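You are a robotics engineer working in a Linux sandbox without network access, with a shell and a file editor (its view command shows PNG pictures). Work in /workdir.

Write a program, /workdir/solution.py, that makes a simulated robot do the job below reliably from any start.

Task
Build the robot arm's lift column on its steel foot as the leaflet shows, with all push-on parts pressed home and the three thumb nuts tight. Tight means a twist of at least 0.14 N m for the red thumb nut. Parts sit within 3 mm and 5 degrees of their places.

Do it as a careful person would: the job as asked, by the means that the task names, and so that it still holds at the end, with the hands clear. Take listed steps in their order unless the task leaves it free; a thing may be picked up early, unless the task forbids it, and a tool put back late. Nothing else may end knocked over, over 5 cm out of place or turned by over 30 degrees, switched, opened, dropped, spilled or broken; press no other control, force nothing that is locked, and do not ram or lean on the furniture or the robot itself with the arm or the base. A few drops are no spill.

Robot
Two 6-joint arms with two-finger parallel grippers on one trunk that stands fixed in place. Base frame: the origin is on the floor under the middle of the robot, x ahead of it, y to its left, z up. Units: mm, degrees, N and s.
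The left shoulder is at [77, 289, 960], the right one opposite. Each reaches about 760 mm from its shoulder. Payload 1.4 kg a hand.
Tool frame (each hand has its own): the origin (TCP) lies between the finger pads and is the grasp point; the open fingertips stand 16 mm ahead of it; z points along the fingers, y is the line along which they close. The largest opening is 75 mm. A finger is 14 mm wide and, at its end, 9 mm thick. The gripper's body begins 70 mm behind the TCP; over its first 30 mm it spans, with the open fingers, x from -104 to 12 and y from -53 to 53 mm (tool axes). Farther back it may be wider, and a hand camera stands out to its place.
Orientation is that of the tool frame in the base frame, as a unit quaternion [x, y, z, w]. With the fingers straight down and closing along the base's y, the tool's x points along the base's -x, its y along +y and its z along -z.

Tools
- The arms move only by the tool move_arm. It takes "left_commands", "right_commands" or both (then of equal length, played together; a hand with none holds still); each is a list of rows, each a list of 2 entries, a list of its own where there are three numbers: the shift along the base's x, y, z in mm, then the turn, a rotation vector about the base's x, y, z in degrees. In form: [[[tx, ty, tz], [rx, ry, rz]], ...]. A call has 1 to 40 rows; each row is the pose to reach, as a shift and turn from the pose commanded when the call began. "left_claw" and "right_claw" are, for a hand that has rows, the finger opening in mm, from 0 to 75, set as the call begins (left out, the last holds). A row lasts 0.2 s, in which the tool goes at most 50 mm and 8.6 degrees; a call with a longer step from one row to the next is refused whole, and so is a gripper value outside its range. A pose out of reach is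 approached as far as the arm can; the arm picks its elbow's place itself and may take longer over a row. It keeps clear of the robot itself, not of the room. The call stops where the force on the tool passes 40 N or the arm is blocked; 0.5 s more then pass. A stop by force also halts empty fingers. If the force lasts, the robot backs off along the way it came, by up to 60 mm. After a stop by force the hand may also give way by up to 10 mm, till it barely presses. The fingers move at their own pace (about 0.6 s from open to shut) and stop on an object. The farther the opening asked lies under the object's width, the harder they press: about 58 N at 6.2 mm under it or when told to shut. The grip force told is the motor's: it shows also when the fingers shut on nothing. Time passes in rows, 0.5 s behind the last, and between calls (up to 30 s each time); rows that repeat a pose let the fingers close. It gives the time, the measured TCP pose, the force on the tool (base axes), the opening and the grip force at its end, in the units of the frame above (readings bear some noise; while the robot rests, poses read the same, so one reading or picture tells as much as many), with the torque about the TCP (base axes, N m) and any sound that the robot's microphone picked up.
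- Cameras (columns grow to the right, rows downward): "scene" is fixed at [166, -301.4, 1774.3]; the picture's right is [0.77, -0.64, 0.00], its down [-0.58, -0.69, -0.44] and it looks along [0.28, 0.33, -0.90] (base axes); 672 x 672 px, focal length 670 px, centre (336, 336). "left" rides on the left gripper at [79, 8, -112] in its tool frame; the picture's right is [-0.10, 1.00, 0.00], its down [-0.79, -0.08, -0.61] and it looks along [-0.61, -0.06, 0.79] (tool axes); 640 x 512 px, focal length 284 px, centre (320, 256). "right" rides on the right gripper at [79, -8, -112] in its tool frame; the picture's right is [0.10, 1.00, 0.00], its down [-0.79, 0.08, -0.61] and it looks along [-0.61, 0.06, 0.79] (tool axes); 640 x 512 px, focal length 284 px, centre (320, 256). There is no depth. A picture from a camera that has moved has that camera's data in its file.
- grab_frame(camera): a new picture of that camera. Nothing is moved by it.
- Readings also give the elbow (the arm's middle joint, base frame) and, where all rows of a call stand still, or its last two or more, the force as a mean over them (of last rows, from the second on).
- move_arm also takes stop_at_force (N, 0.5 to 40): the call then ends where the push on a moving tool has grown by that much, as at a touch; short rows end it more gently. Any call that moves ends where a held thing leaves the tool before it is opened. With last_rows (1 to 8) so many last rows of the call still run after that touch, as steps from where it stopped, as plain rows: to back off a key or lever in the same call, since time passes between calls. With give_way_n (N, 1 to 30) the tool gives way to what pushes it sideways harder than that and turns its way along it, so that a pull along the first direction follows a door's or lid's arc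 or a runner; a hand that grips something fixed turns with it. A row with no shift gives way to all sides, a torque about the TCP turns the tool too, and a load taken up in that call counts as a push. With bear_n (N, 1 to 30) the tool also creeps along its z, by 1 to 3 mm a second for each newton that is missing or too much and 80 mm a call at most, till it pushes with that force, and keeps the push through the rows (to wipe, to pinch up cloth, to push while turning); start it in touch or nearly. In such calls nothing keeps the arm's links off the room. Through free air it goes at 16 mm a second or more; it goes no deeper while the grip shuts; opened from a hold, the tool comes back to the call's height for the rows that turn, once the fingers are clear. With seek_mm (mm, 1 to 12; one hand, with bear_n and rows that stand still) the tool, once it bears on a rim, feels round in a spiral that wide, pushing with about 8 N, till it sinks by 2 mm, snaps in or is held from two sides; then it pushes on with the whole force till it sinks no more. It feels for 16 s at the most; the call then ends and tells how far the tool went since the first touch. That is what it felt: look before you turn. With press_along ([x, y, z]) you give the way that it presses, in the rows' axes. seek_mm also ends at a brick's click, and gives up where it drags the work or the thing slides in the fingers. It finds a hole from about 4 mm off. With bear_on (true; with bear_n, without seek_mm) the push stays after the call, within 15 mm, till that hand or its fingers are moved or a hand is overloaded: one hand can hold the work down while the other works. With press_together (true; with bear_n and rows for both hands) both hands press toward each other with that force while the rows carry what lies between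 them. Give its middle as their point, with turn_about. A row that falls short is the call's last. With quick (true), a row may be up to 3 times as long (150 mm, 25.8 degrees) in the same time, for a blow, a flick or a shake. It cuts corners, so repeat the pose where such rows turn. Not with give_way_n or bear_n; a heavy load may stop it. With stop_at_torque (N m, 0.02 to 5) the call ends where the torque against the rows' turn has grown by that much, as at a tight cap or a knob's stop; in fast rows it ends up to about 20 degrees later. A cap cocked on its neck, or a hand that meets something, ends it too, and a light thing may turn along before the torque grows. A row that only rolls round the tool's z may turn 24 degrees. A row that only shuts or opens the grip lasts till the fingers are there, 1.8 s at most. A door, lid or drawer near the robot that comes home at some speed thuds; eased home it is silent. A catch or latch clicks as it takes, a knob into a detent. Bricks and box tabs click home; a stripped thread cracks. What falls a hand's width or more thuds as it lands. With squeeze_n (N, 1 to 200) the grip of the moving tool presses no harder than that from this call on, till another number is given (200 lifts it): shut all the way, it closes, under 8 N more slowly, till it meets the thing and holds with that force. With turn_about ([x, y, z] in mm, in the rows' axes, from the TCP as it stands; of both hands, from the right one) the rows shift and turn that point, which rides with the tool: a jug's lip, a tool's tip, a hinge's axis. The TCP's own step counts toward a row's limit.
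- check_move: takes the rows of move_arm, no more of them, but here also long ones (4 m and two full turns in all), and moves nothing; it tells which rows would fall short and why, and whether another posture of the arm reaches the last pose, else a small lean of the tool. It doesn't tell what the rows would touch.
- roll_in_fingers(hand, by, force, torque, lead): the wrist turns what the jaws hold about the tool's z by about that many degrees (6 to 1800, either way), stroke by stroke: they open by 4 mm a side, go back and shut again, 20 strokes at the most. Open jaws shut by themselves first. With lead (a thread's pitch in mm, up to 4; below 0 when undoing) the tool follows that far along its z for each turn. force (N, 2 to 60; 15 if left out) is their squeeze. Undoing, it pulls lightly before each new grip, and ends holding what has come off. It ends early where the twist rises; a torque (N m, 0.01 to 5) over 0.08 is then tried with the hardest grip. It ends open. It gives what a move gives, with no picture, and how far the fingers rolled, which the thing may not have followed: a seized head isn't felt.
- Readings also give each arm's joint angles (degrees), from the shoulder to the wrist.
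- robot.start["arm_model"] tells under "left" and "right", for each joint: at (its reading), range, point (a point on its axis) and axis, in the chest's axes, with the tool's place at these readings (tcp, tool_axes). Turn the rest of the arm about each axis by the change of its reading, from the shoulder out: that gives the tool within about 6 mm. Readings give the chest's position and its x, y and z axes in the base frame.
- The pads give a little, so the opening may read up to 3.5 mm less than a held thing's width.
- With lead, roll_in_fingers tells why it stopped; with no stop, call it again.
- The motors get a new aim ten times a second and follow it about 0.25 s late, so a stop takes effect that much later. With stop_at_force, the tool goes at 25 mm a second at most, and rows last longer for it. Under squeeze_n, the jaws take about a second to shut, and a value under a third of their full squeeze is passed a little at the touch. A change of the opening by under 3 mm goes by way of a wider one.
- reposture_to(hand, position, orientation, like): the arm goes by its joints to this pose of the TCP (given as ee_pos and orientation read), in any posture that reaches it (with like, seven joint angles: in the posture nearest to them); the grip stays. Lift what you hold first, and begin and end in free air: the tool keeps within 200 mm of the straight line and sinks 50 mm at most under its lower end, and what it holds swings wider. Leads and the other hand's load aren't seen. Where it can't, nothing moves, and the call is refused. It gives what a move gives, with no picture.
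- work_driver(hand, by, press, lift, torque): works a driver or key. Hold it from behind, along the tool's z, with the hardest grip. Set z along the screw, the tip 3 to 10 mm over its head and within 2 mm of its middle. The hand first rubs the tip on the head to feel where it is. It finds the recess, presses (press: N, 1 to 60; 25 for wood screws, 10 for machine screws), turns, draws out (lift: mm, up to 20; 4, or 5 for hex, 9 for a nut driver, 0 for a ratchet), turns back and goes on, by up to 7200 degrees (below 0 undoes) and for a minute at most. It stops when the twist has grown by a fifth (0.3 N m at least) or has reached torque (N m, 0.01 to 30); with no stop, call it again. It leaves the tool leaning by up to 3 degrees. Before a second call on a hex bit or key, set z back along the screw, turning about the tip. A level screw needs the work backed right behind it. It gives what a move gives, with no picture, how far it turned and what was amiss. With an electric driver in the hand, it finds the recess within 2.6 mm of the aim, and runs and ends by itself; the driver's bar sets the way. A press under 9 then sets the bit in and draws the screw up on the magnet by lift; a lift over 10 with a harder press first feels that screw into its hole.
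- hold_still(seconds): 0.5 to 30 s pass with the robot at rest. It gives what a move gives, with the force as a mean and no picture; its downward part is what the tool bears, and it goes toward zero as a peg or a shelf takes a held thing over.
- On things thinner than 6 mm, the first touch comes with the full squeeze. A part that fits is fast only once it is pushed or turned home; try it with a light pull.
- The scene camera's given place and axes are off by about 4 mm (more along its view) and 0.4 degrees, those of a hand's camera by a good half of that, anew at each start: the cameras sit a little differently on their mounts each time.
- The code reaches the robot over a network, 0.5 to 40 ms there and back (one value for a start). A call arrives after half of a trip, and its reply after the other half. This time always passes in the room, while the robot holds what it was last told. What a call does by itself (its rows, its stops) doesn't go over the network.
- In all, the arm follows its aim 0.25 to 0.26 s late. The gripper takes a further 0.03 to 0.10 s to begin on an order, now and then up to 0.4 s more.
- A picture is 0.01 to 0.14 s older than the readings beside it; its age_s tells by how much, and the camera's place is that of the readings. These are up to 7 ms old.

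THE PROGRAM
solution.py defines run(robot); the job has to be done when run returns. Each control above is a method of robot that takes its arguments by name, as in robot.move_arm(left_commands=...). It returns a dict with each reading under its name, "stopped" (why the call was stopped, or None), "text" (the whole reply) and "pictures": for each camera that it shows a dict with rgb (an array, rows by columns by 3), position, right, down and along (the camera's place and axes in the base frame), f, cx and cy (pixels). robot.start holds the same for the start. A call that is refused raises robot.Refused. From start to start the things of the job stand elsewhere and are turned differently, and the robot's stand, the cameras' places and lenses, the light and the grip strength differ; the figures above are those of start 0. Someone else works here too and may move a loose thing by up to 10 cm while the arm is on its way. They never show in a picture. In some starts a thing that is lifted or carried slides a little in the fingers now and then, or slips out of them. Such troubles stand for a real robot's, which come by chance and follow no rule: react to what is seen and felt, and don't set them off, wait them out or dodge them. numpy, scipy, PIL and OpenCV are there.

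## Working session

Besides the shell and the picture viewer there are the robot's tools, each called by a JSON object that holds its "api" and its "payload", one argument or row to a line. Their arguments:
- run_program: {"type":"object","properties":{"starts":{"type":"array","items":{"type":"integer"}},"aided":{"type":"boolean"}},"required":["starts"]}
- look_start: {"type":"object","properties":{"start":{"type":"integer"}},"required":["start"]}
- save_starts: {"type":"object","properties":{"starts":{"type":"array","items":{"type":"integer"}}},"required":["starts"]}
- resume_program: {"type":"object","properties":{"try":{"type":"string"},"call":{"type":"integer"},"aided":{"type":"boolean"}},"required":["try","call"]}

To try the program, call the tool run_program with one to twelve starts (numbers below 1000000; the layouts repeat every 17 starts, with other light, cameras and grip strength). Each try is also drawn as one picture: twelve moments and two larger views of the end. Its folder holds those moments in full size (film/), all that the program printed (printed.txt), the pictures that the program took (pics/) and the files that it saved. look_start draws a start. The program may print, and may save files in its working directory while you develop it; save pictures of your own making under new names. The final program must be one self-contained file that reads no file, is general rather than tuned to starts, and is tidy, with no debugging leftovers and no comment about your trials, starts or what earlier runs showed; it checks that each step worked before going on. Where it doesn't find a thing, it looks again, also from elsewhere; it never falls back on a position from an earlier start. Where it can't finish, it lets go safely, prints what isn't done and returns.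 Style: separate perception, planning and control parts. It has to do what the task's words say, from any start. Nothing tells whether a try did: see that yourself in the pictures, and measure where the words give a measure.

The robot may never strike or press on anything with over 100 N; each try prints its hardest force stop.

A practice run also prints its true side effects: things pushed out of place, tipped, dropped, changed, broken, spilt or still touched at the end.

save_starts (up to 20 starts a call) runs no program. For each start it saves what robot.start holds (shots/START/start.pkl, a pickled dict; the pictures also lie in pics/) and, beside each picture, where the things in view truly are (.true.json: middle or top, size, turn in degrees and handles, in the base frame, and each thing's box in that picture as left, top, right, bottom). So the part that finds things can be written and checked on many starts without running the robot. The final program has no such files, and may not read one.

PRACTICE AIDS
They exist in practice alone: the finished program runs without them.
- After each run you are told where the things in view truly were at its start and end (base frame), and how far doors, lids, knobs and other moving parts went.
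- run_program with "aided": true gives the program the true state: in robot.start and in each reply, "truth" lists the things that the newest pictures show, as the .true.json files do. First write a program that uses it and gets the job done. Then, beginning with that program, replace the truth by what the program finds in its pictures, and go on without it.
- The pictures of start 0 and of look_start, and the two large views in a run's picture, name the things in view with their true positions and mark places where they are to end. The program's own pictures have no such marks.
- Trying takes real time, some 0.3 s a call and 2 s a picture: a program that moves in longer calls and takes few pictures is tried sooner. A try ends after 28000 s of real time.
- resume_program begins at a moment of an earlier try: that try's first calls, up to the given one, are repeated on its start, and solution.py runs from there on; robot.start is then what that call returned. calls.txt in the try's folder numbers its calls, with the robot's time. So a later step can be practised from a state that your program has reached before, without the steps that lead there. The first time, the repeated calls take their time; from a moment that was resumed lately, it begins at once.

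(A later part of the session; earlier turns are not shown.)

View /workdir/tmp/a.png

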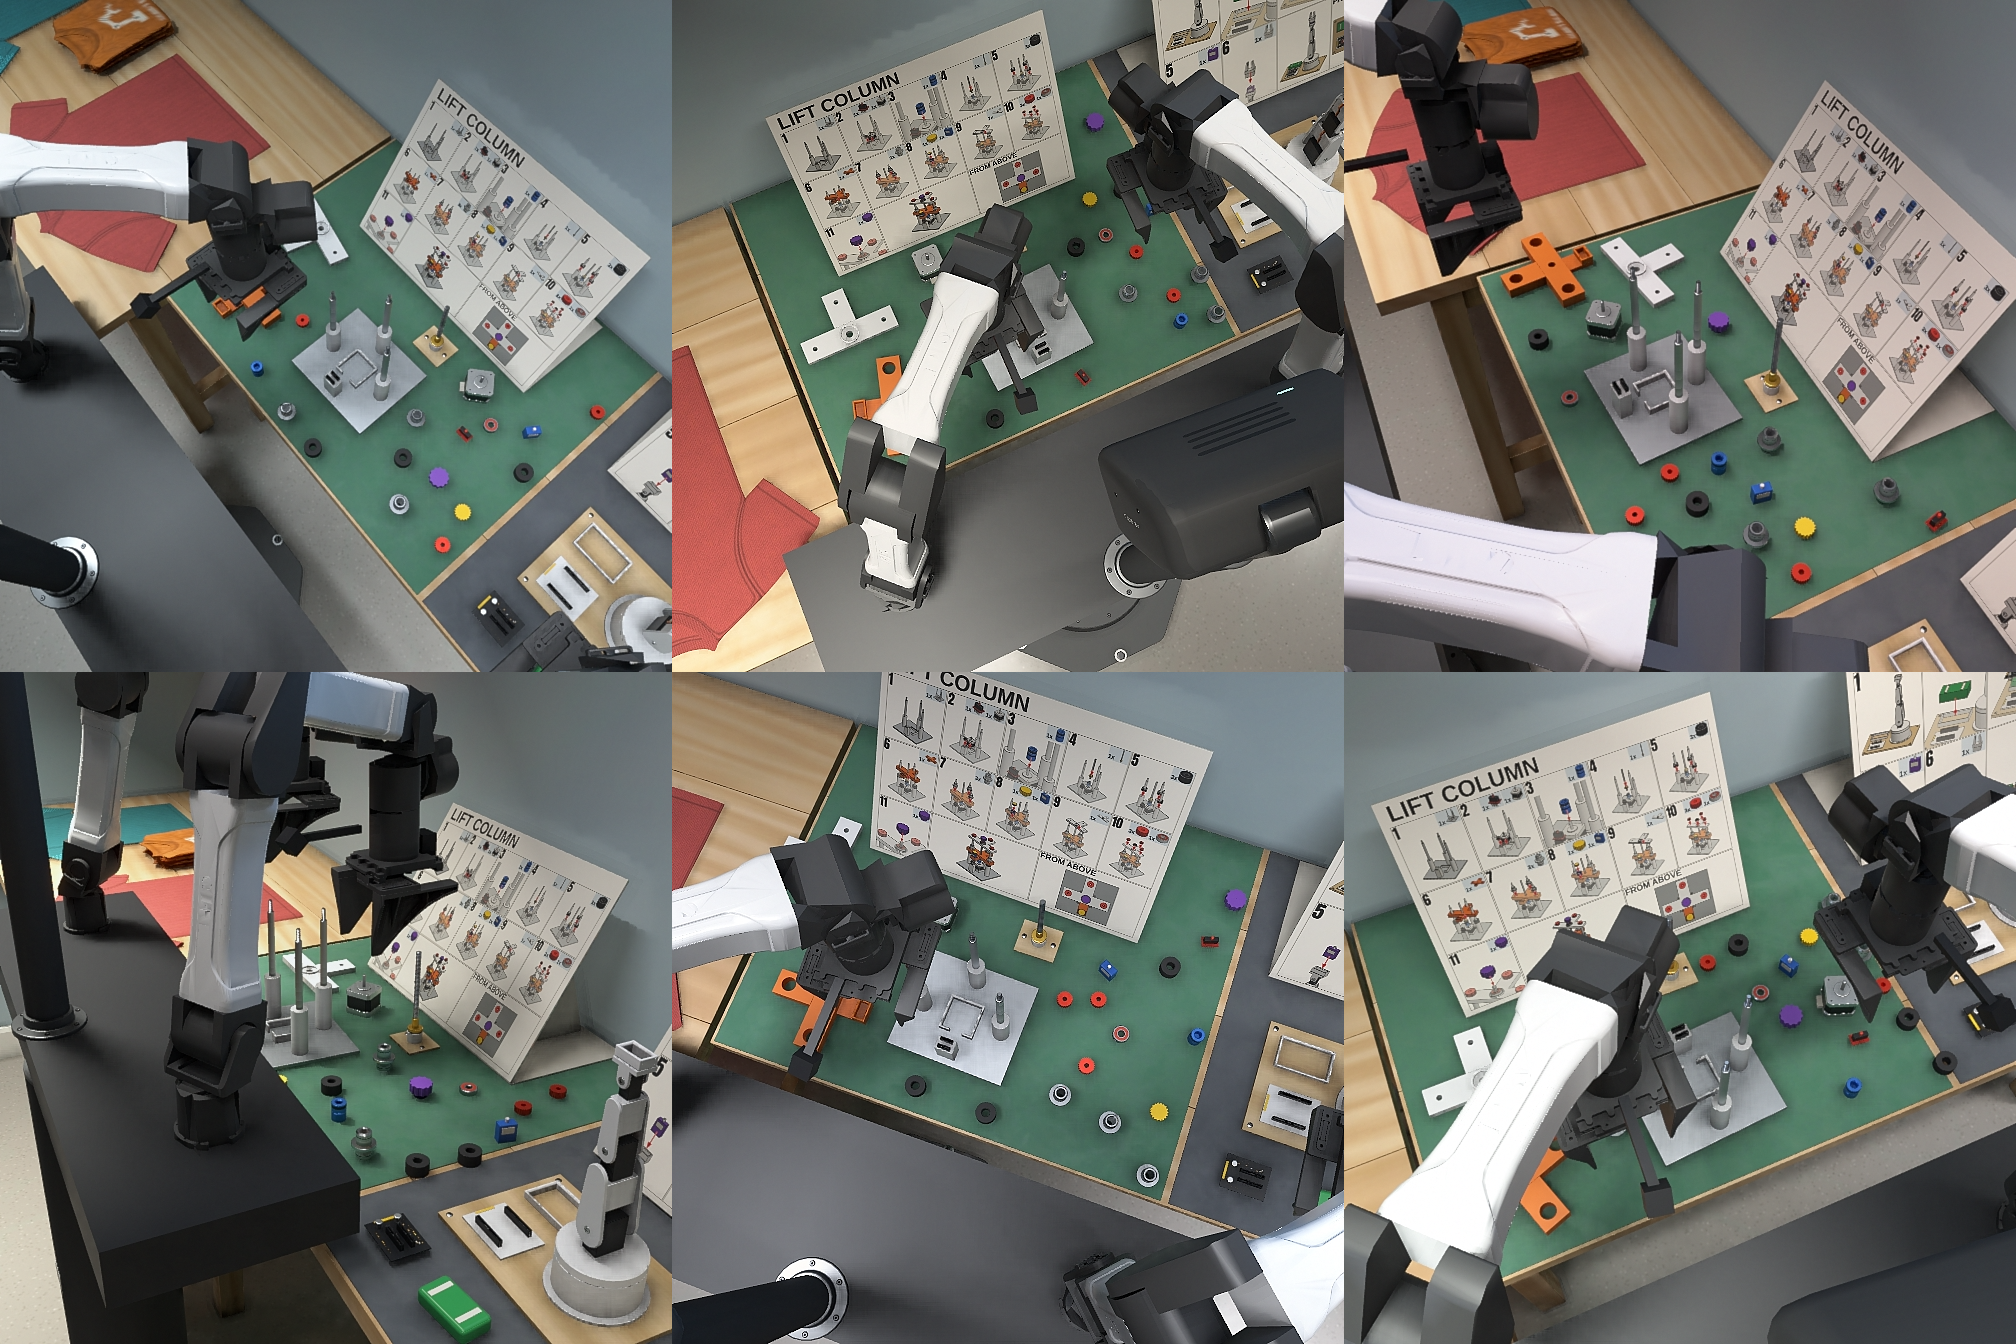

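View /workdir/tmp/l.png

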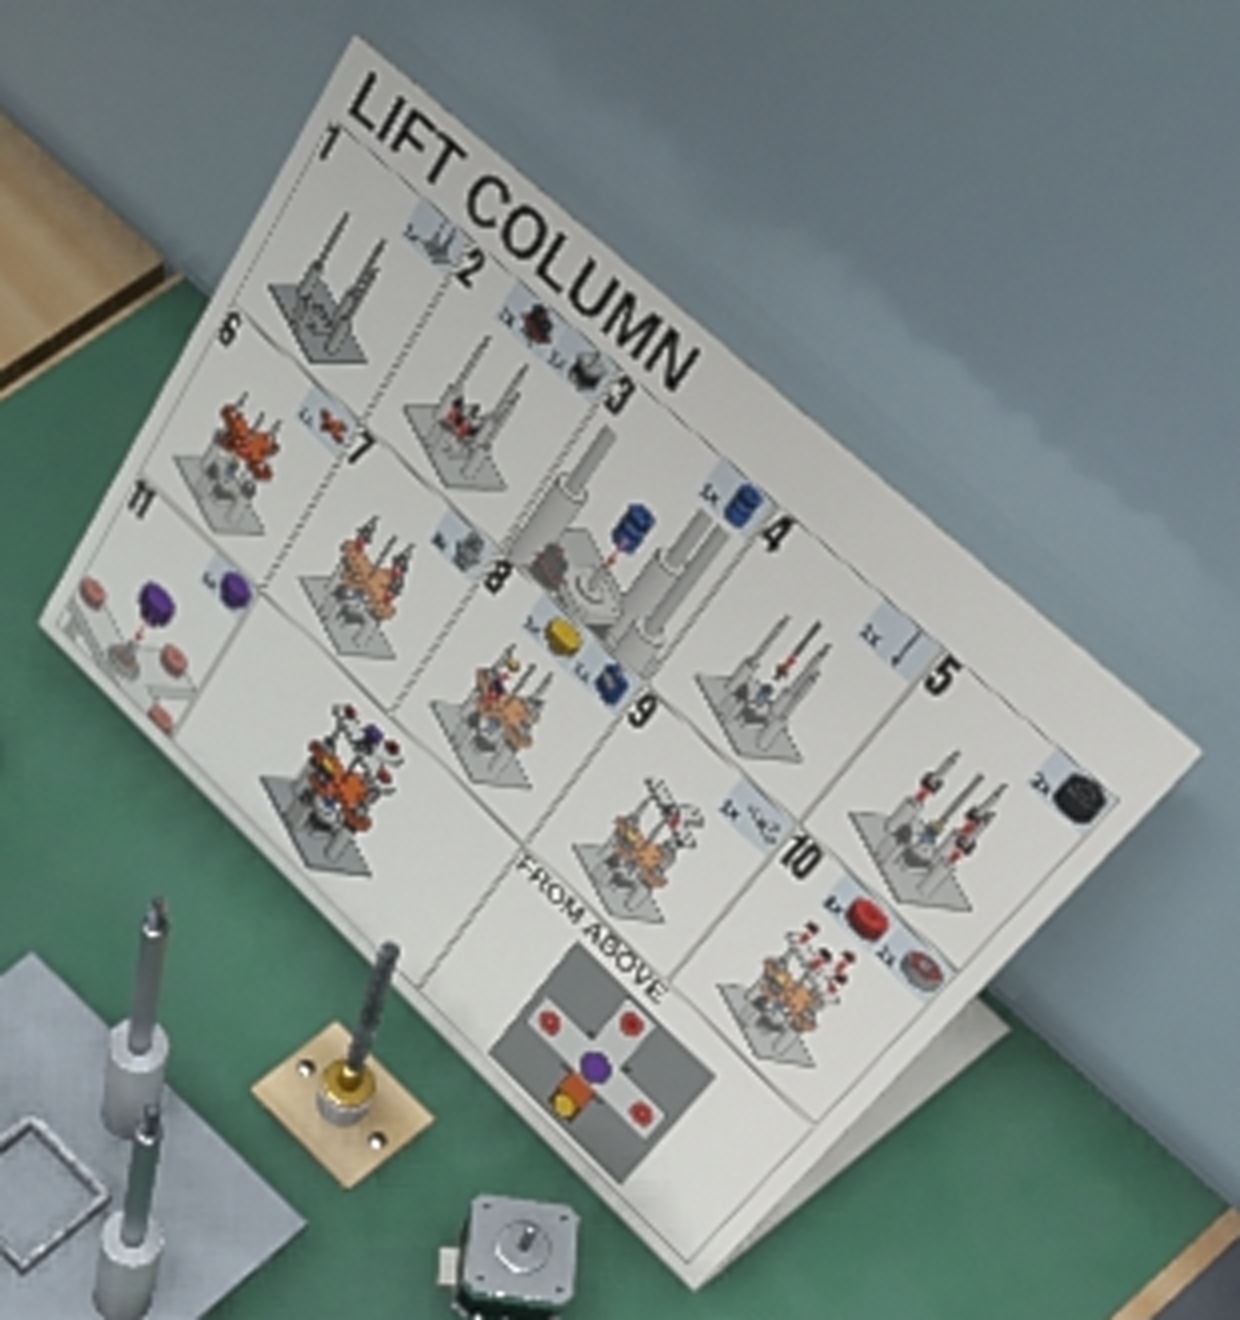

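View /workdir/tmp/b.png

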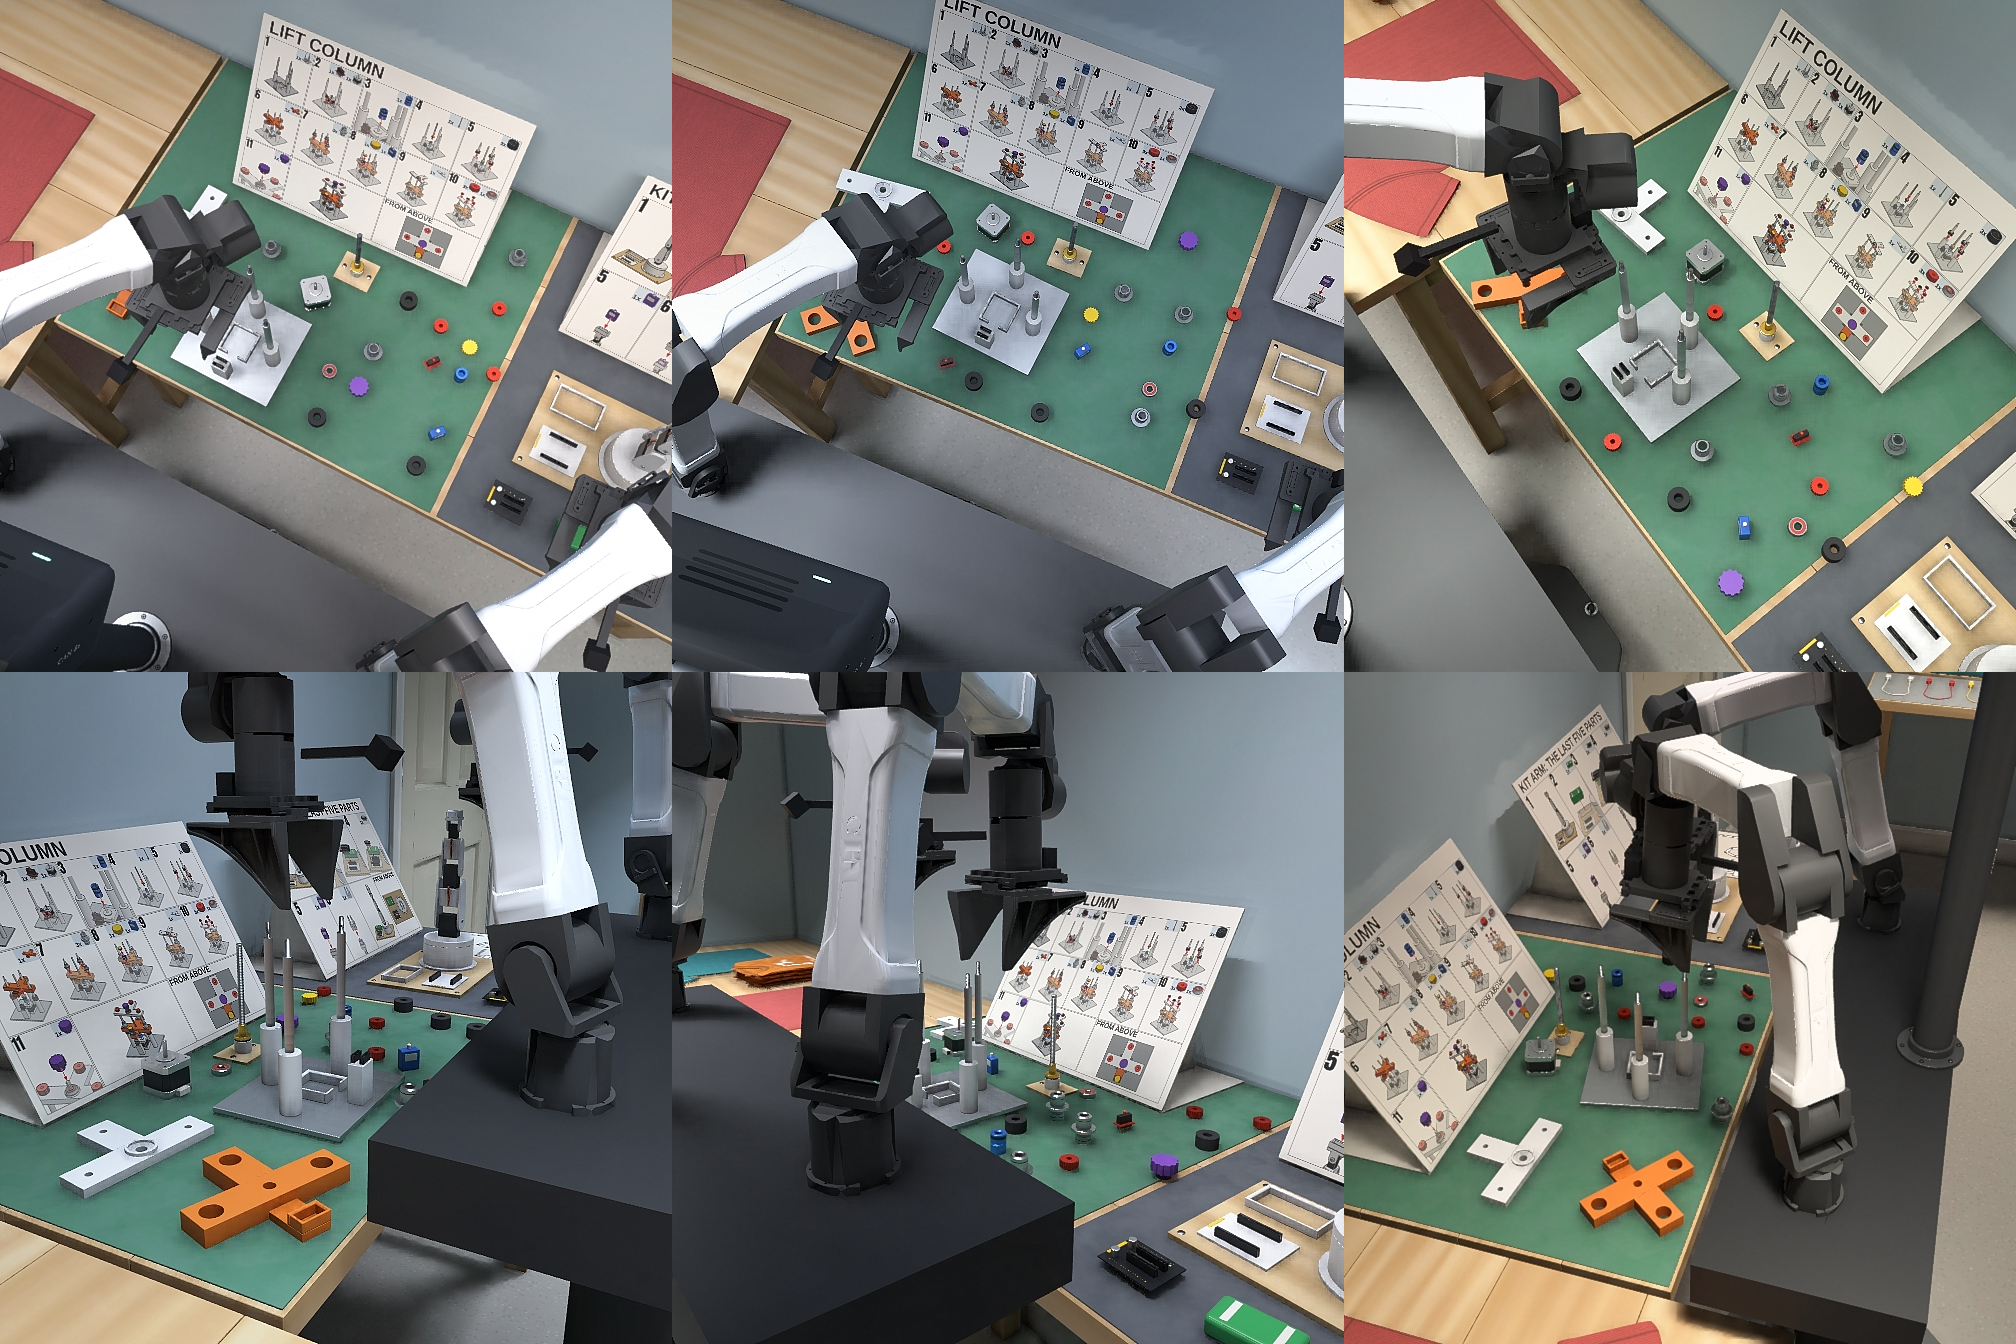

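View /workdir/tmp/c.png

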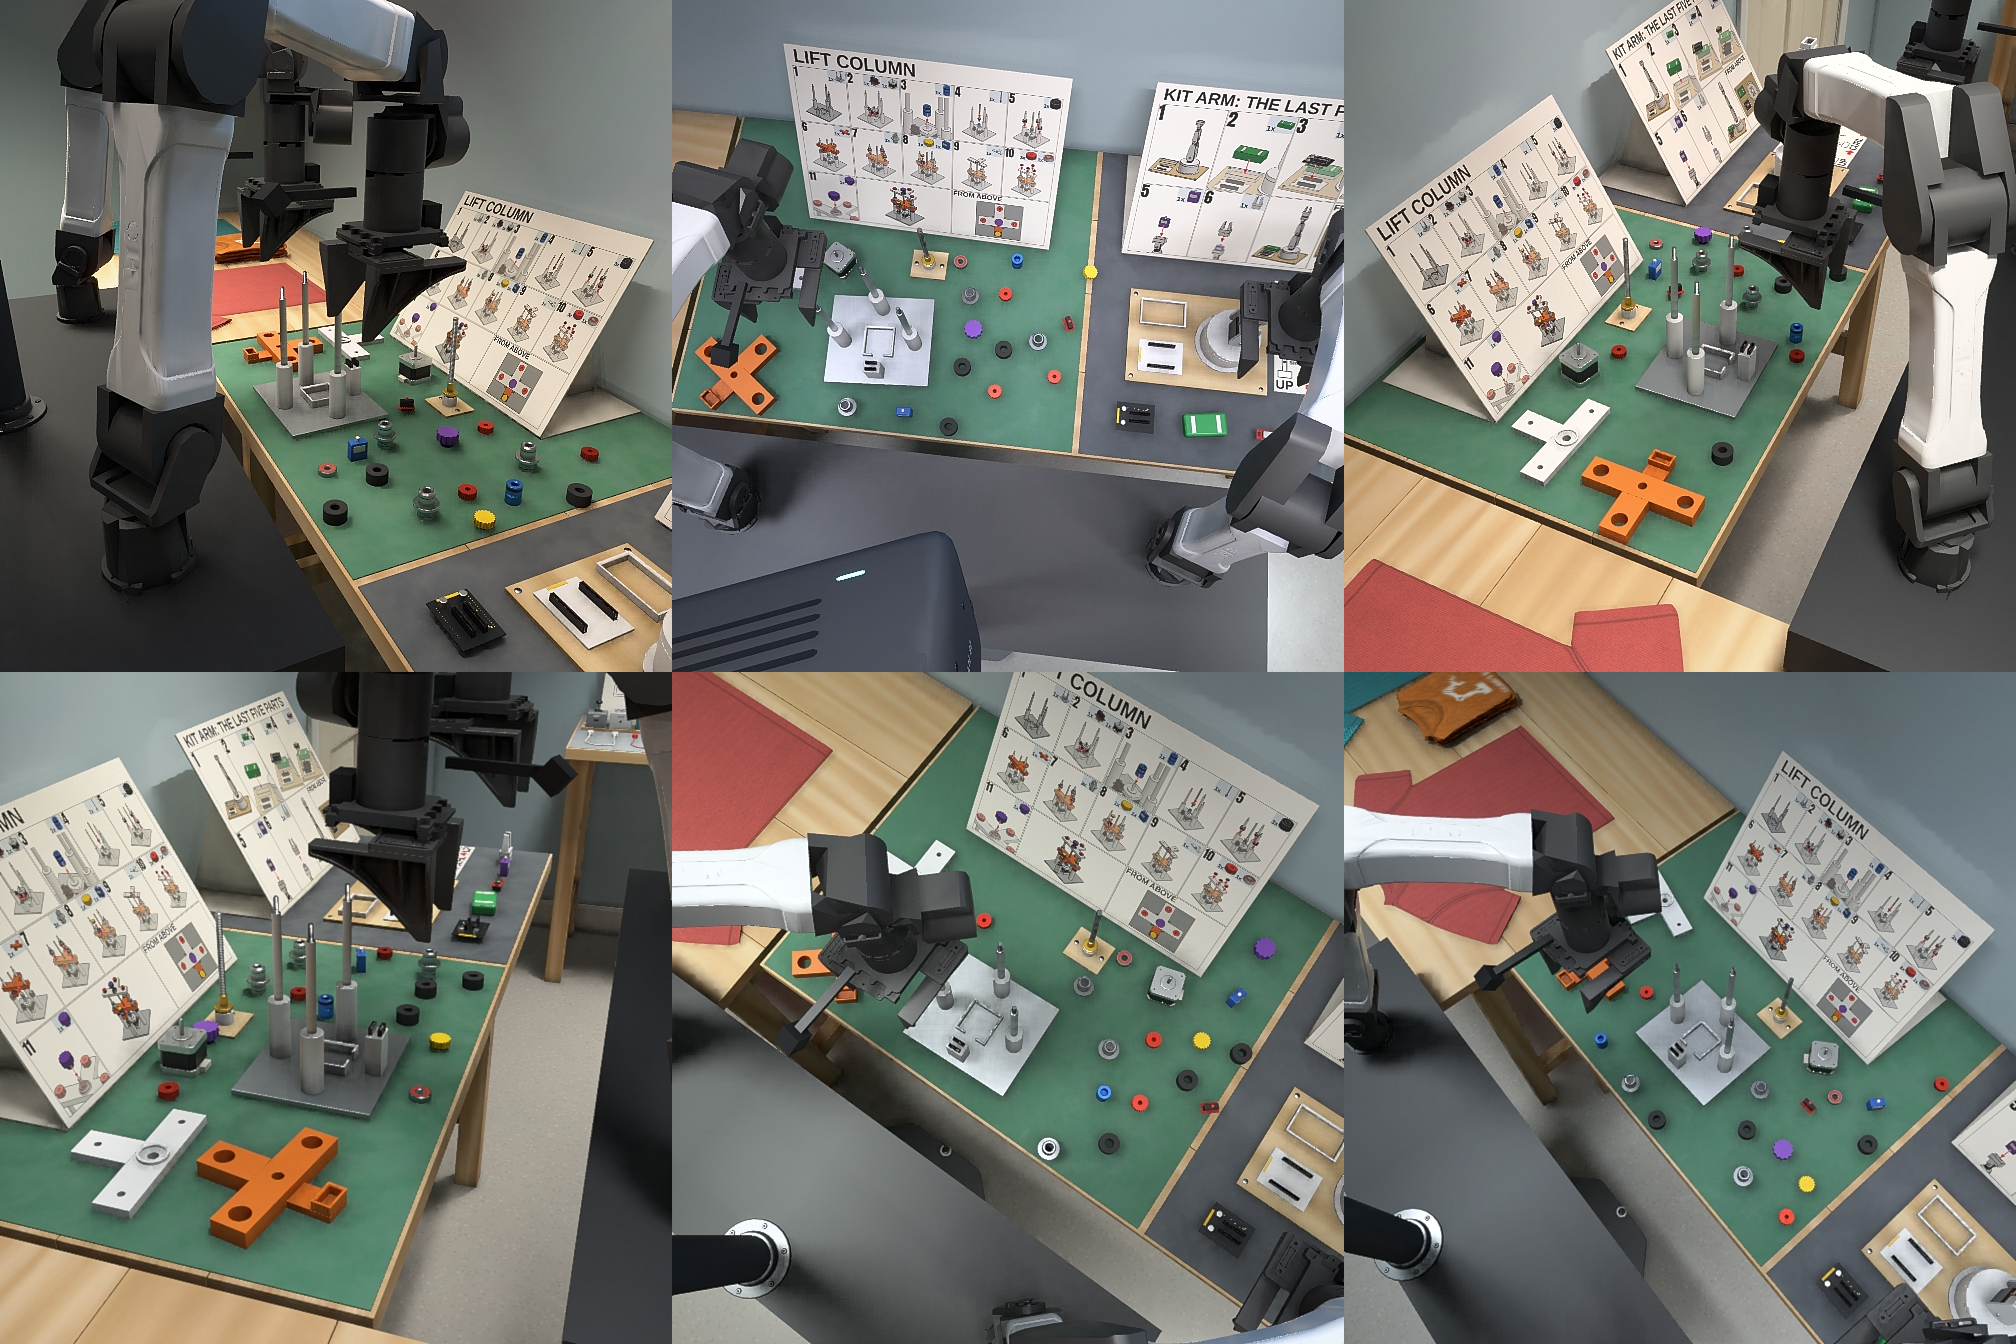

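```bash
cd /workdir; python3 -c "
import json,pickle,numpy as np
from collections import defaultdict
D=defaultdict(list)
for i in range(17):
    d=pickle.load(open(f'shots/{i}/start.pkl','rb'))
    seen={}
    for c in ['scene','left','right']:
        for t in json.load(open(f'shots/{i}/pics/000_{c}.true.json'))['things']:
            seen[(t['name'],tuple(t['centre']))]=t
    print(i,len(seen),d['left_ee_pos'],d['right_ee_pos'],d['chest position'],d['pictures']['scene']['position'],d['pictures']['scene']['f'],d['pictures']['left']['f'],d['pictures']['right']['f'])
    for t in seen.values(): D[t['name']].append((i,t))
for k,v in D.items():
    print(k,len(v),set(tuple(t['size']) for i,t in v), set(tuple(t['foot_top_z']) for i,t in v), set(t['tilt'] for i,t in v))
    if k not in ('black bump stop','flanged rod bearing'): print('   ',' '.join('%d:(%d,%d,%d)'%(i,t['centre'][0],t['centre'][1],t['yaw']) for i,t in v))
"
```

```text
0 16 [315.0, 110.0, 981.0] [262.7, -461.4, 1016.4] [-0.0, -0.0, 959.8] [ 166.  -301.4 1774.3] 670.5 284.5 284.5
1 16 [265.2, 68.0, 980.7] [328.7, -219.6, 1002.3] [-0.1, 0.1, 959.9] [ -24.2  173.6 2141.8] 923.2 284.5 284.5
2 16 [295.4, 154.8, 980.8] [262.8, -457.6, 980.0] [-0.0, 0.0, 959.9] [ 249.4 -598.  1617.1] 817.2 284.5 284.5
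3 16 [259.4, 84.5, 1023.8] [296.4, -154.7, 980.9] [0.1, 0.1, 960.0] [ -147.7 -1042.   1384.4] 923.2 284.5 284.5
4 16 [270.7, 41.3, 980.6] [223.8, -497.5, 979.9] [0.0, 0.1, 960.1] [  96.8 -188.2 1813.4] 785.9 284.5 284.5
5 16 [267.7, 54.5, 982.0] [302.7, -253.6, 981.8] [0.1, 0.1, 960.0] [  25.6  107.5 1738. ] 829.8 284.5 284.5
6 16 [310.2, 125.1, 981.8] [268.9, -450.7, 1025.5] [0.2, 0.0, 960.1] [  69.1 -210.2 2123.5] 923.2 284.5 284.5
7 16 [307.1, 130.4, 981.0] [248.0, -477.0, 979.8] [-0.2, -0.2, 960.0] [  70.3 -150.5 2145.8] 923.2 284.5 284.5
8 16 [310.1, 124.5, 980.9] [260.8, -464.5, 980.3] [0.0, 0.0, 959.9] [ 166.9 -355.5 1783.4] 850.0 284.5 284.5
9 16 [337.6, 205.8, 980.7] [289.5, -416.4, 979.2] [0.0, -0.2, 960.0] [ -43.5  870.  1112.4] 787.3 284.5 284.5
10 16 [266.3, 59.5, 1015.2] [301.5, -143.3, 980.9] [0.1, -0.1, 960.0] [-139.6 -736.5 1117.5] 689.3 284.5 284.5
11 16 [261.2, 79.1, 1012.3] [309.5, -126.2, 981.7] [-0.1, 0.0, 960.0] [  -4.9 1021.2 1651.3] 923.2 284.5 284.5
12 16 [296.8, 154.4, 981.8] [294.0, -159.3, 981.5] [0.2, 0.1, 960.0] [  20.  -732.9 1210. ] 660.0 284.5 284.5
13 16 [306.5, 248.0, 980.7] [298.5, -399.4, 980.0] [-0.1, -0.1, 960.1] [  64.7  -75.2 1834.5] 684.9 284.5 284.5
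14 16 [267.4, 58.3, 980.9] [238.1, -486.3, 979.8] [-0.2, -0.2, 959.9] [  40.1  916.6 1611.4] 923.2 284.5 284.5
15 16 [316.6, 108.3, 980.8] [291.9, -161.5, 1025.1] [0.1, 0.1, 960.0] [ 167.6  834.2 1262.8] 923.2 284.5 284.5
16 16 [271.2, 37.8, 981.9] [213.2, -508.7, 981.2] [0.0, 0.0, 960.0] [ 144.9 -235.7 1807. ] 769.5 284.5 284.5
column foot 17 {(170.0, 150.0, 192.0)} {(742.0, 934.0)} {0}
    0:(466,6,-88) 1:(352,-16,-87) 2:(507,9,-87) 3:(286,44,-93) 4:(352,-32,-92) 5:(378,-66,94) 6:(405,110,-90) 7:(467,21,-94) 8:(448,60,-90) 9:(353,174,-89) 10:(348,10,-90) 11:(348,39,12) 12:(366,93,91) 13:(351,166,-86) 14:(435,9,-89) 15:(448,10,-90) 16:(365,-29,-88)
stepper motor 17 {(42.0, 49.0, 60.0)} {(742.0, 802.0)} {0}
    0:(588,-143,-139) 1:(503,81,-90) 2:(486,155,140) 3:(426,81,123) 4:(478,51,-91) 5:(418,-280,159) 6:(526,45,130) 7:(597,87,73) 8:(589,143,-88) 9:(503,236,-97) 10:(481,181,-96) 11:(498,67,-71) 12:(542,110,-82) 13:(480,252,60) 14:(594,101,74) 15:(591,58,-87) 16:(554,-220,16)
orange carriage 17 {(152.0, 138.0, 18.0)} {(742.0, 760.0)} {0}
    0:(417,242,-90) 1:(316,212,165) 2:(449,294,95) 3:(239,251,102) 4:(309,162,0) 5:(347,179,110) 6:(419,304,-91) 7:(373,237,132) 8:(377,274,-26) 9:(287,376,-110) 10:(300,227,-79) 11:(277,264,52) 12:(382,289,-91) 13:(269,384,-126) 14:(409,267,0) 15:(426,225,-101) 16:(329,189,-51)
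blue micro servo 17 {(23.0, 12.0, 32.0)} {(742.0, 774.0)} {0}
    0:(602,-253,-34) 1:(446,-290,83) 2:(551,-182,171) 3:(424,-302,-12) 4:(480,-203,62) 5:(488,-244,-156) 6:(412,-222,137) 7:(453,-122,-34) 8:(396,-183,56) 9:(291,52,-130) 10:(468,68,80) 11:(663,-196,74) 12:(353,-68,-2) 13:(234,107,-85) 14:(606,-158,91) 15:(485,-245,-70) 16:(600,-308,165)
white top plate 17 {(152.0, 94.0, 14.0)} {(742.0, 756.0)} {0}
    0:(565,267,76) 1:(481,240,-90) 2:(599,243,-81) 3:(426,227,-90) 4:(504,264,-3) 5:(519,185,-90) 6:(567,273,-92) 7:(555,277,96) 8:(581,292,-84) 9:(456,364,-100) 10:(570,306,4) 11:(474,252,-95) 12:(526,286,-91) 13:(470,374,-89) 14:(568,223,-93) 15:(572,225,-90) 16:(510,176,-89)
red-sealed ball bearing 17 {(24.0, 23.0, 8.0)} {(742.0, 750.0)} {0}
    0:(564,-203,175) 1:(438,-201,16) 2:(395,56,-62) 3:(442,-190,120) 4:(400,-248,-107) 5:(468,-194,-81) 6:(425,-33,57) 7:(439,-240,-13) 8:(451,-220,-105) 9:(482,168,-2) 10:(516,-95,104) 11:(317,-156,-158) 12:(304,-83,-63) 13:(503,52,-8) 14:(643,-235,-52) 15:(336,37,-31) 16:(561,-144,-101)
black bump stop 51 {(28.0, 27.0, 16.0)} {(742.0, 758.0)} {0}
flanged rod bearing 50 {(30.0, 29.0, 36.0)} {(742.0, 778.0)} {0}
blue shaft coupler 17 {(19.0, 19.0, 25.0)} {(742.0, 767.0)} {0}
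    0:(335,110,-172) 1:(257,-243,-141) 2:(524,-123,38) 3:(261,-177,-107) 4:(428,-346,44) 5:(298,-240,13) 6:(511,-216,33) 7:(510,-245,-106) 8:(598,-98,13) 9:(432,-55,-87) 10:(310,-154,158) 11:(467,-169,-40) 12:(479,-226,-123) 13:(512,-44,-78) 14:(345,-105,170) 15:(486,-104,-7) 16:(375,-228,-75)
threaded spindle 17 {(22.0, 22.0, 139.0)} {(746.0, 885.0)} {0}
    0:(593,-45,-90) 1:(493,-45,-90) 2:(643,-45,-90) 3:(443,-45,-90) 4:(493,-95,-90) 5:(543,-95,-90) 6:(593,5,-90) 7:(593,-45,-90) 8:(593,5,-90) 9:(493,105,-90) 10:(493,-45,-90) 11:(493,5,-90) 12:(543,5,-90) 13:(493,105,-90) 14:(593,-45,-90) 15:(593,-45,-90) 16:(543,-95,-90)
limit switch module 17 {(24.0, 15.0, 26.0)} {(742.0, 768.0)} {0}
    0:(520,-187,90) 1:(239,-64,16) 2:(719,-301,12) 3:(178,-225,-12) 4:(571,-327,-72) 5:(357,-282,83) 6:(510,-169,142) 7:(355,67,-51) 8:(529,-136,-14) 9:(235,123,144) 10:(474,-203,-8) 11:(247,-195,-41) 12:(475,15,157) 13:(412,-141,23) 14:(552,-123,53) 15:(721,-289,32) 16:(444,-358,-49)
yellow pinion 17 {(24.0, 24.0, 14.0)} {(737.0, 759.0), (742.0, 755.0), (738.0, 758.0)} {0, 16, 12, 14}
    0:(432,-272,13) 1:(504,-203,81) 2:(575,-242,180) 3:(219,-79,128) 4:(312,-328,165) 5:(519,-292,58) 6:(558,-209,-162) 7:(514,-113,-55) 8:(597,-269,-167) 9:(520,-110,176) 10:(239,-73,36) 11:(579,-148,-172) 12:(420,-250,107) 13:(508,-168,50) 14:(449,-319,-29) 15:(339,-71,93) 16:(518,-300,-17)
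purple hand wheel 1 {(30.0, 30.0, 20.0)} {(742.0, 762.0)} {0}
    9:(487,8,-60)
```

```bash
cd /workdir; python3 -c "
import pickle,numpy as np
d=pickle.load(open('shots/0/start.pkl','rb'))
p=d['pictures']['scene']
def ray(u,v): return p['along']+p['right']*(u-p['cx'])/p['f']+p['down']*(v-p['cy'])/p['f']
def hit(u,v,z):
    r=ray(u,v); return p['position']+r*(z-p['position'][2])/r[2]
print(hit(360,226,742),hit(524,392,742),hit(602,327,742))
for z in (900,950,980,1000): print(z,hit(439,79,z),hit(650,258,z))
"
cat > solution.py <<'EOF'
import os, sys, time, pickle
import numpy as np
from scipy.spatial.transform import Rotation as Rot

def go(robot, st, hand, pos, R, claw=None):
    p0 = np.array(st[hand+'_ee_pos']); R0 = Rot.from_quat(st[hand+'_orientation'])
    d = np.array(pos)-p0; rv = np.degrees((R*R0.inv()).as_rotvec())
    n = int(max(np.linalg.norm(d)/40, np.linalg.norm(rv)/7))+1
    rows = [[list(d*(i+1)/n), list(rv*(i+1)/n)] for i in range(n)]
    kw = {hand+'_commands': rows}
    if claw is not None: kw[hand+'_claw'] = claw
    return robot.move_arm(**kw)

def run(robot):
    print(os.getcwd(), __file__, sys.version)
    print([a for a in dir(robot) if not a.startswith('_')])
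    st = robot.start
    print(st.keys())
    D = Rot.from_quat([0,1,0,0])
    st = go(robot, st, 'left', [400,110,1050], D)
    print(st['text']); print(st.keys(), st['pictures'].keys())
    R = Rot.from_euler('y',-60,degrees=True)*D
    for z,x in ((1010,660),(930,620)):
      for y in (170,90,10,-70):
        t=time.time()
        st = go(robot, st, 'left', [x,y,z], R)
        print(st['left_ee_pos'], st['left_orientation'], st['stopped'], time.time()-t)
        t=time.time()
        r = robot.grab_frame(camera='left')
        print(time.time()-t)
      st = go(robot, st, 'left', [x,170,z], R)
    print(r['text']); print(r.keys())
EOF
```

```text
[666.85003048 226.08110763 742.        ] [ 657.8110355  -196.07869108  742.        ] [ 848.60227516 -200.24609478  742.        ]
900 [904.20837659 293.44302465 900.        ] [ 892.31259216 -185.52893323  900.        ]
950 [861.99126709 259.42478007 950.        ] [ 850.77578602 -192.15543825  950.        ]
980 [836.6610014  239.01383333 980.        ] [ 825.85370234 -196.13134126  980.        ]
1000 [ 819.7741576  225.4065355 1000.       ] [ 809.23897988 -198.78194327 1000.        ]
```

```bash
cd /workdir; cat > solution.py <<'EOF'
import os, sys, time, pickle
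import numpy as np
from scipy.spatial.transform import Rotation as Rot

def go(robot, st, hand, pos, R, claw=None):
    p0 = np.array(st[hand+'_ee_pos']); R0 = Rot.from_quat(st[hand+'_orientation'])
    d = np.array(pos)-p0; rv = np.degrees((R*R0.inv()).as_rotvec())
    n = int(max(np.linalg.norm(d)/40, np.linalg.norm(rv)/7))+1
    rows = [[list(d*(i+1)/n), list(rv*(i+1)/n)] for i in range(n)]
    kw = {hand+'_commands': rows}
    if claw is not None: kw[hand+'_claw'] = claw
    return robot.move_arm(**kw)

def run(robot):
    print(os.getcwd(), __file__, sys.version)
    print([a for a in dir(robot) if not a.startswith('_')])
    st = robot.start
    print(st.keys())
    D = Rot.from_quat([0,1,0,0])
    st = go(robot, st, 'left', [400,110,1050], D)
    print(st['text']); print(st.keys(), st['pictures'].keys())
    for x,z,pitch,ys in ((760,1025,60,(170,90,10,-70,-130)),(725,970,60,(-130,-70,10,90,170)),(700,915,35,(170,60,-60))):
      R = Rot.from_euler('y',-pitch,degrees=True)*D
      for y in ys:
        t=time.time()
        st = go(robot, st, 'left', [x,y,z], R)
        print((x,y,z),st['left_ee_pos'], st['left_orientation'], st['stopped'], time.time()-t)
        t=time.time()
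        r = robot.grab_frame(camera='left')
        print(time.time()-t)
    print(r['text']); print(r.keys())
EOF
```

```text
(no output)
```

{"api": "run_program", "payload": {
  "starts": [0],
  "aided": true
}}

```text
start 0: the program ran to its end; ended at 13 s after 27 calls; force stops 1, the hardest at 40 N; side effects: none; picture: runs/002_start0/film.png
truly, at the start (base frame, mm): column foot middle [466.0, 6.0, 838.0], turned -88.0 degrees; stepper motor middle [588.0, -143.0, 772.0], turned -139.0 degrees; orange carriage middle [417.0, 242.0, 751.0], turned -90.0 degrees; blue micro servo middle [602.0, -253.0, 758.0], turned -34.0 degrees; white top plate middle [565.0, 267.0, 749.0], turned 76.0 degrees; red-sealed ball bearing middle [564.0, -203.0, 746.0], turned 175.0 degrees; black bump stop middle [322.0, -51.0, 750.0], turned -122.0 degrees; flanged rod bearing middle [477.0, -120.0, 760.0], turned -152.0 degrees; black bump stop middle [420.0, -154.0, 750.0], turned 142.0 degrees; flanged rod bearing middle [366.0, -204.0, 760.0], turned 5.0 degrees; black bump stop middle [547.0, -290.0, 750.0], turned 106.0 degrees; flanged rod bearing middle [326.0, 20.0, 760.0], turned -108.0 degrees; blue shaft coupler middle [335.0, 110.0, 754.0], turned -172.0 degrees; threaded spindle middle [593.0, -45.0, 815.0], turned -90.0 degrees; limit switch module middle [520.0, -187.0, 755.0], turned 90.0 degrees; yellow pinion middle [432.0, -272.0, 749.0], turned 13.0 degrees
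truly, at the end (base frame, mm): column foot middle [466.0, 6.0, 838.0], turned -88.0 degrees; stepper motor middle [588.0, -143.0, 772.0], turned -139.0 degrees; orange carriage middle [417.0, 242.0, 751.0], turned -90.0 degrees; blue micro servo middle [602.0, -253.0, 758.0], turned -34.0 degrees; white top plate middle [565.0, 267.0, 749.0], turned 76.0 degrees; red-sealed ball bearing middle [564.0, -203.0, 746.0], turned 175.0 degrees; black bump stop middle [322.0, -51.0, 750.0], turned -122.0 degrees; flanged rod bearing middle [477.0, -120.0, 760.0], turned -152.0 degrees; black bump stop middle [420.0, -154.0, 750.0], turned 142.0 degrees; flanged rod bearing middle [366.0, -204.0, 760.0], turned 5.0 degrees; black bump stop middle [547.0, -290.0, 750.0], turned 106.0 degrees; flanged rod bearing middle [326.0, 20.0, 760.0], turned -108.0 degrees; blue shaft coupler middle [335.0, 110.0, 754.0], turned -172.0 degrees; threaded spindle middle [593.0, -45.0, 815.0], turned -90.0 degrees; limit switch module middle [520.0, -187.0, 755.0], turned 90.0 degrees; yellow pinion middle [432.0, -272.0, 749.0], turned 13.0 degrees
]
right_grip_width: 75.0
right_gripper_force: 0.0
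right_joint angles: [-33.1, 5.1, 0.0, 91.0, 83.5, 90.3, -32.8]
right_elbow: [95.5, -324.8, 1220.9]
left joints allow a turn about the tool's z of: [20.0, -90.0]
chest position: [-0.0, -0.0, 959.8]
chest axes: [[1.0, 0.0, 0.0], [0.0, 1.0, 0.0], [0.0, 0.0, 1.0]]
dict_keys(['stopped', 'text', 'clock', 'left_ee_pos', 'left_orientation', 'left_contact_force', 'left_wrist_torque', 'left_grip_width', 'left_gripper_force', 'left_joint angles', 'left_elbow', 'left hand out of reach, approached as far as the arm can', 'right_ee_pos', 'right_orientation', 'right_contact_force', 'right_wrist_torque', 'right_grip_width', 'right_gripper_force', 'right_joint angles', 'right_elbow', "left joints allow a turn about the tool's z of", 'chest position', 'chest axes', 'truth', 'pictures']) dict_keys([])
(760, 170, 1025) [599.7, 146.6, 1017.3] [-0.001, 0.948, -0.002, 0.317] None 1.6027498245239258
1.4155280590057373
(760, 90, 1025) [601.4, 146.4, 1016.4] [0.0, 0.947, 0.0, 0.32] None 0.7198822498321533
1.2553951740264893
(760, 10, 1025) [603.5, 143.7, 1016.2] [0.0, 0.946, -0.001, 0.325] None 0.7719719409942627
1.3063697814941406
(760, -70, 1025) [605.8, 140.5, 1017.4] [0.001, 0.944, -0.003, 0.33] None 0.8293371200561523
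1.5726778507232666
(760, -130, 1025) [606.0, 137.7, 1015.8] [0.002, 0.944, -0.002, 0.331] None 1.0969569683074951
1.2763800621032715
(725, -130, 970) [607.3, 128.1, 1011.7] [0.004, 0.942, -0.002, 0.335] None 0.6855957508087158
1.24904465675354
(725, -70, 970) [611.3, 119.5, 1008.2] [0.002, 0.94, -0.002, 0.342] None 0.7266807556152344
1.2547650337219238
(725, 10, 970) [617.3, 113.8, 1005.0] [0.003, 0.936, -0.001, 0.353] None 0.6238768100738525
1.2046916484832764
(725, 90, 970) [661.6, 103.0, 988.2] [0.002, 0.909, -0.002, 0.416] None 1.2727742195129395
1.3466875553131104
(725, 170, 970) [695.5, 138.0, 967.0] [0.003, 0.898, 0.006, 0.441] stopped in row 3 (left hand): the force on the tool passed its limit at 40 N (the readings are from after the stop); the commanded pose is now the measured one 1.3069629669189453
1.635267734527588
(700, 170, 915) [694.9, 140.3, 961.5] [0.003, 0.901, 0.008, 0.433] None 1.0720181465148926
1.48221755027771
(700, 60, 915) [694.0, 140.5, 961.4] [0.002, 0.903, 0.007, 0.43] None 1.0551807880401611
1.3287129402160645
(700, -60, 915) [691.0, 138.6, 955.2] [0.003, 0.906, 0.008, 0.424] None 0.6946306228637695
1.2693209648132324
taken
dict_keys(['stopped', 'text', 'taken', 'truth', 'pictures'])
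```

```bash
cd /workdir; ls -R runs | head -80; cat runs/002_start0/printed.txt | head -50; cat runs/002_start0/calls.txt | head -30
```

```text
runs:
002_start0

runs/002_start0:
calls.txt
film
film.png
pics
printed.txt
solution.py

runs/002_start0/film:
00_0s.png
01_0s.png
02_5s.png
03_5s.png
04_5s.png
05_5s.png
06_11s.png
07_11s.png
08_11s.png
09_11s.png
10_13s.png
11_13s.png

runs/002_start0/pics:
000_left.json
000_left.png
000_right.json
000_right.png
000_scene.json
000_scene.png
003_left.json
003_left.png
005_left.json
005_left.png
007_left.json
007_left.png
010_left.json
010_left.png
012_left.json
012_left.png
014_left.json
014_left.png
016_left.json
016_left.png
018_left.json
018_left.png
020_left.json
020_left.png
023_left.json
023_left.png
025_left.json
025_left.png
027_left.json
027_left.png
029_left.json
029_left.png
/workdir/runs/002_start0 solution.py 3.13.15 (main, Aug  5 2026, 12:25:43) [GCC 15.3.0]
['Refused', 'start']
dict_keys(['stopped', 'text', 'clock', 'left_ee_pos', 'left_orientation', 'left_contact_force', 'left_wrist_torque', 'left_grip_width', 'left_gripper_force', 'left_joint angles', 'left_elbow', 'right_ee_pos', 'right_orientation', 'right_contact_force', 'right_wrist_torque', 'right_grip_width', 'right_gripper_force', 'right_joint angles', 'right_elbow', 'chest position', 'chest axes', 'truth', 'pictures', 'arm_model'])
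clock: 1.0
left_ee_pos: [350.7, 109.9, 1008.6]
left_orientation: [0.0, 1.0, -0.003, 0.003]
left_contact_force: [-2.1, 2.1, -1.6]
left_wrist_torque: [0.01, -0.03, 0.05]
left_grip_width: 75.0
left_gripper_force: 0.1
left_joint angles: [29.5, 26.2, 0.0, 65.7, 87.7, 89.8, 29.5]
left_elbow: [180.2, 234.2, 1197.0]
left hand out of reach, approached as far as the arm can: row 2 (row 2: joint 4 at its end (1 is at the shoulder); short by 29.0 mm and 0.0 degrees)
right_ee_pos: [262.6, -461.5, 1016.4]
right_orientation: [0.003, 1.0, -0.004, 0.002]
right_contact_force: [-0.8, -0.3, 0.2]
right_wrist_torque: [-0.05, 0.01, -0.02]
right_grip_width: 75.0
right_gripper_force: 0.0
right_joint angles: [-33.1, 5.1, 0.0, 91.0, 83.5, 90.3, -32.8]
right_elbow: [95.5, -324.8, 1220.9]
left joints allow a turn about the tool's z of: [20.0, -90.0]
chest position: [-0.0, -0.0, 959.8]
chest axes: [[1.0, 0.0, 0.0], [0.0, 1.0, 0.0], [0.0, 0.0, 1.0]]
dict_keys(['stopped', 'text', 'clock', 'left_ee_pos', 'left_orientation', 'left_contact_force', 'left_wrist_torque', 'left_grip_width', 'left_gripper_force', 'left_joint angles', 'left_elbow', 'left hand out of reach, approached as far as the arm can', 'right_ee_pos', 'right_orientation', 'right_contact_force', 'right_wrist_torque', 'right_grip_width', 'right_gripper_force', 'right_joint angles', 'right_elbow', "left joints allow a turn about the tool's z of", 'chest position', 'chest axes', 'truth', 'pictures']) dict_keys([])
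(760, 170, 1025) [599.7, 146.6, 1017.3] [-0.001, 0.948, -0.002, 0.317] None 1.6027498245239258
1.4155280590057373
(760, 90, 1025) [601.4, 146.4, 1016.4] [0.0, 0.947, 0.0, 0.32] None 0.7198822498321533
1.2553951740264893
(760, 10, 1025) [603.5, 143.7, 1016.2] [0.0, 0.946, -0.001, 0.325] None 0.7719719409942627
1.3063697814941406
(760, -70, 1025) [605.8, 140.5, 1017.4] [0.001, 0.944, -0.003, 0.33] None 0.8293371200561523
1.5726778507232666
(760, -130, 1025) [606.0, 137.7, 1015.8] [0.002, 0.944, -0.002, 0.331] None 1.0969569683074951
1.2763800621032715
(725, -130, 970) [607.3, 128.1, 1011.7] [0.004, 0.942, -0.002, 0.335] None 0.6855957508087158
1.24904465675354
(725, -70, 970) [611.3, 119.5, 1008.2] [0.002, 0.94, -0.002, 0.342] None 0.7266807556152344
1.2547650337219238
(725, 10, 970) [617.3, 113.8, 1005.0] [0.003, 0.936, -0.001, 0.353] None 0.6238768100738525
1.2046916484832764
(725, 90, 970) [661.6, 103.0, 988.2] [0.002, 0.909, -0.002, 0.416] None 1.2727742195129395
1.3466875553131104
(725, 170, 970) [695.5, 138.0, 967.0] [0.003, 0.898, 0.006, 0.441] stopped in row 3 (left hand): the force on the tool passed its limit at 40 N (the readings are from after the stop); the commanded pose is now the measured one 1.3069629669189453
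1.635267734527588
(700, 170, 915) [694.9, 140.3, 961.5] [0.003, 0.901, 0.008, 0.433] None 1.0720181465148926
1.48221755027771
(700, 60, 915) [694.0, 140.5, 961.4] [0.002, 0.903, 0.007, 0.43] None 1.0551807880401611
1.3287129402160645
(700, -60, 915) [691.0, 138.6, 955.2] [0.003, 0.906, 0.008, 0.424] None 0.6946306228637695
1 1.0 s move_arm
2 2.9 s move_arm
3 3.0 s grab_frame
4 3.7 s move_arm
5 3.8 s grab_frame
6 4.5 s move_arm
7 4.6 s grab_frame
8 5.3 s move_arm
9 5.4 s grab_frame
10 6.1 s move_arm
11 6.2 s grab_frame
12 6.9 s move_arm
13 7.0 s grab_frame
14 7.7 s move_arm
15 7.7 s grab_frame
16 8.5 s move_arm
17 8.5 s grab_frame
18 9.5 s move_arm
19 9.5 s grab_frame
20 10.7 s move_arm
21 10.7 s grab_frame
22 11.5 s move_arm
23 11.5 s grab_frame
24 12.5 s move_arm
25 12.5 s grab_frame
26 13.3 s move_arm
27 13.3 s grab_frame
```

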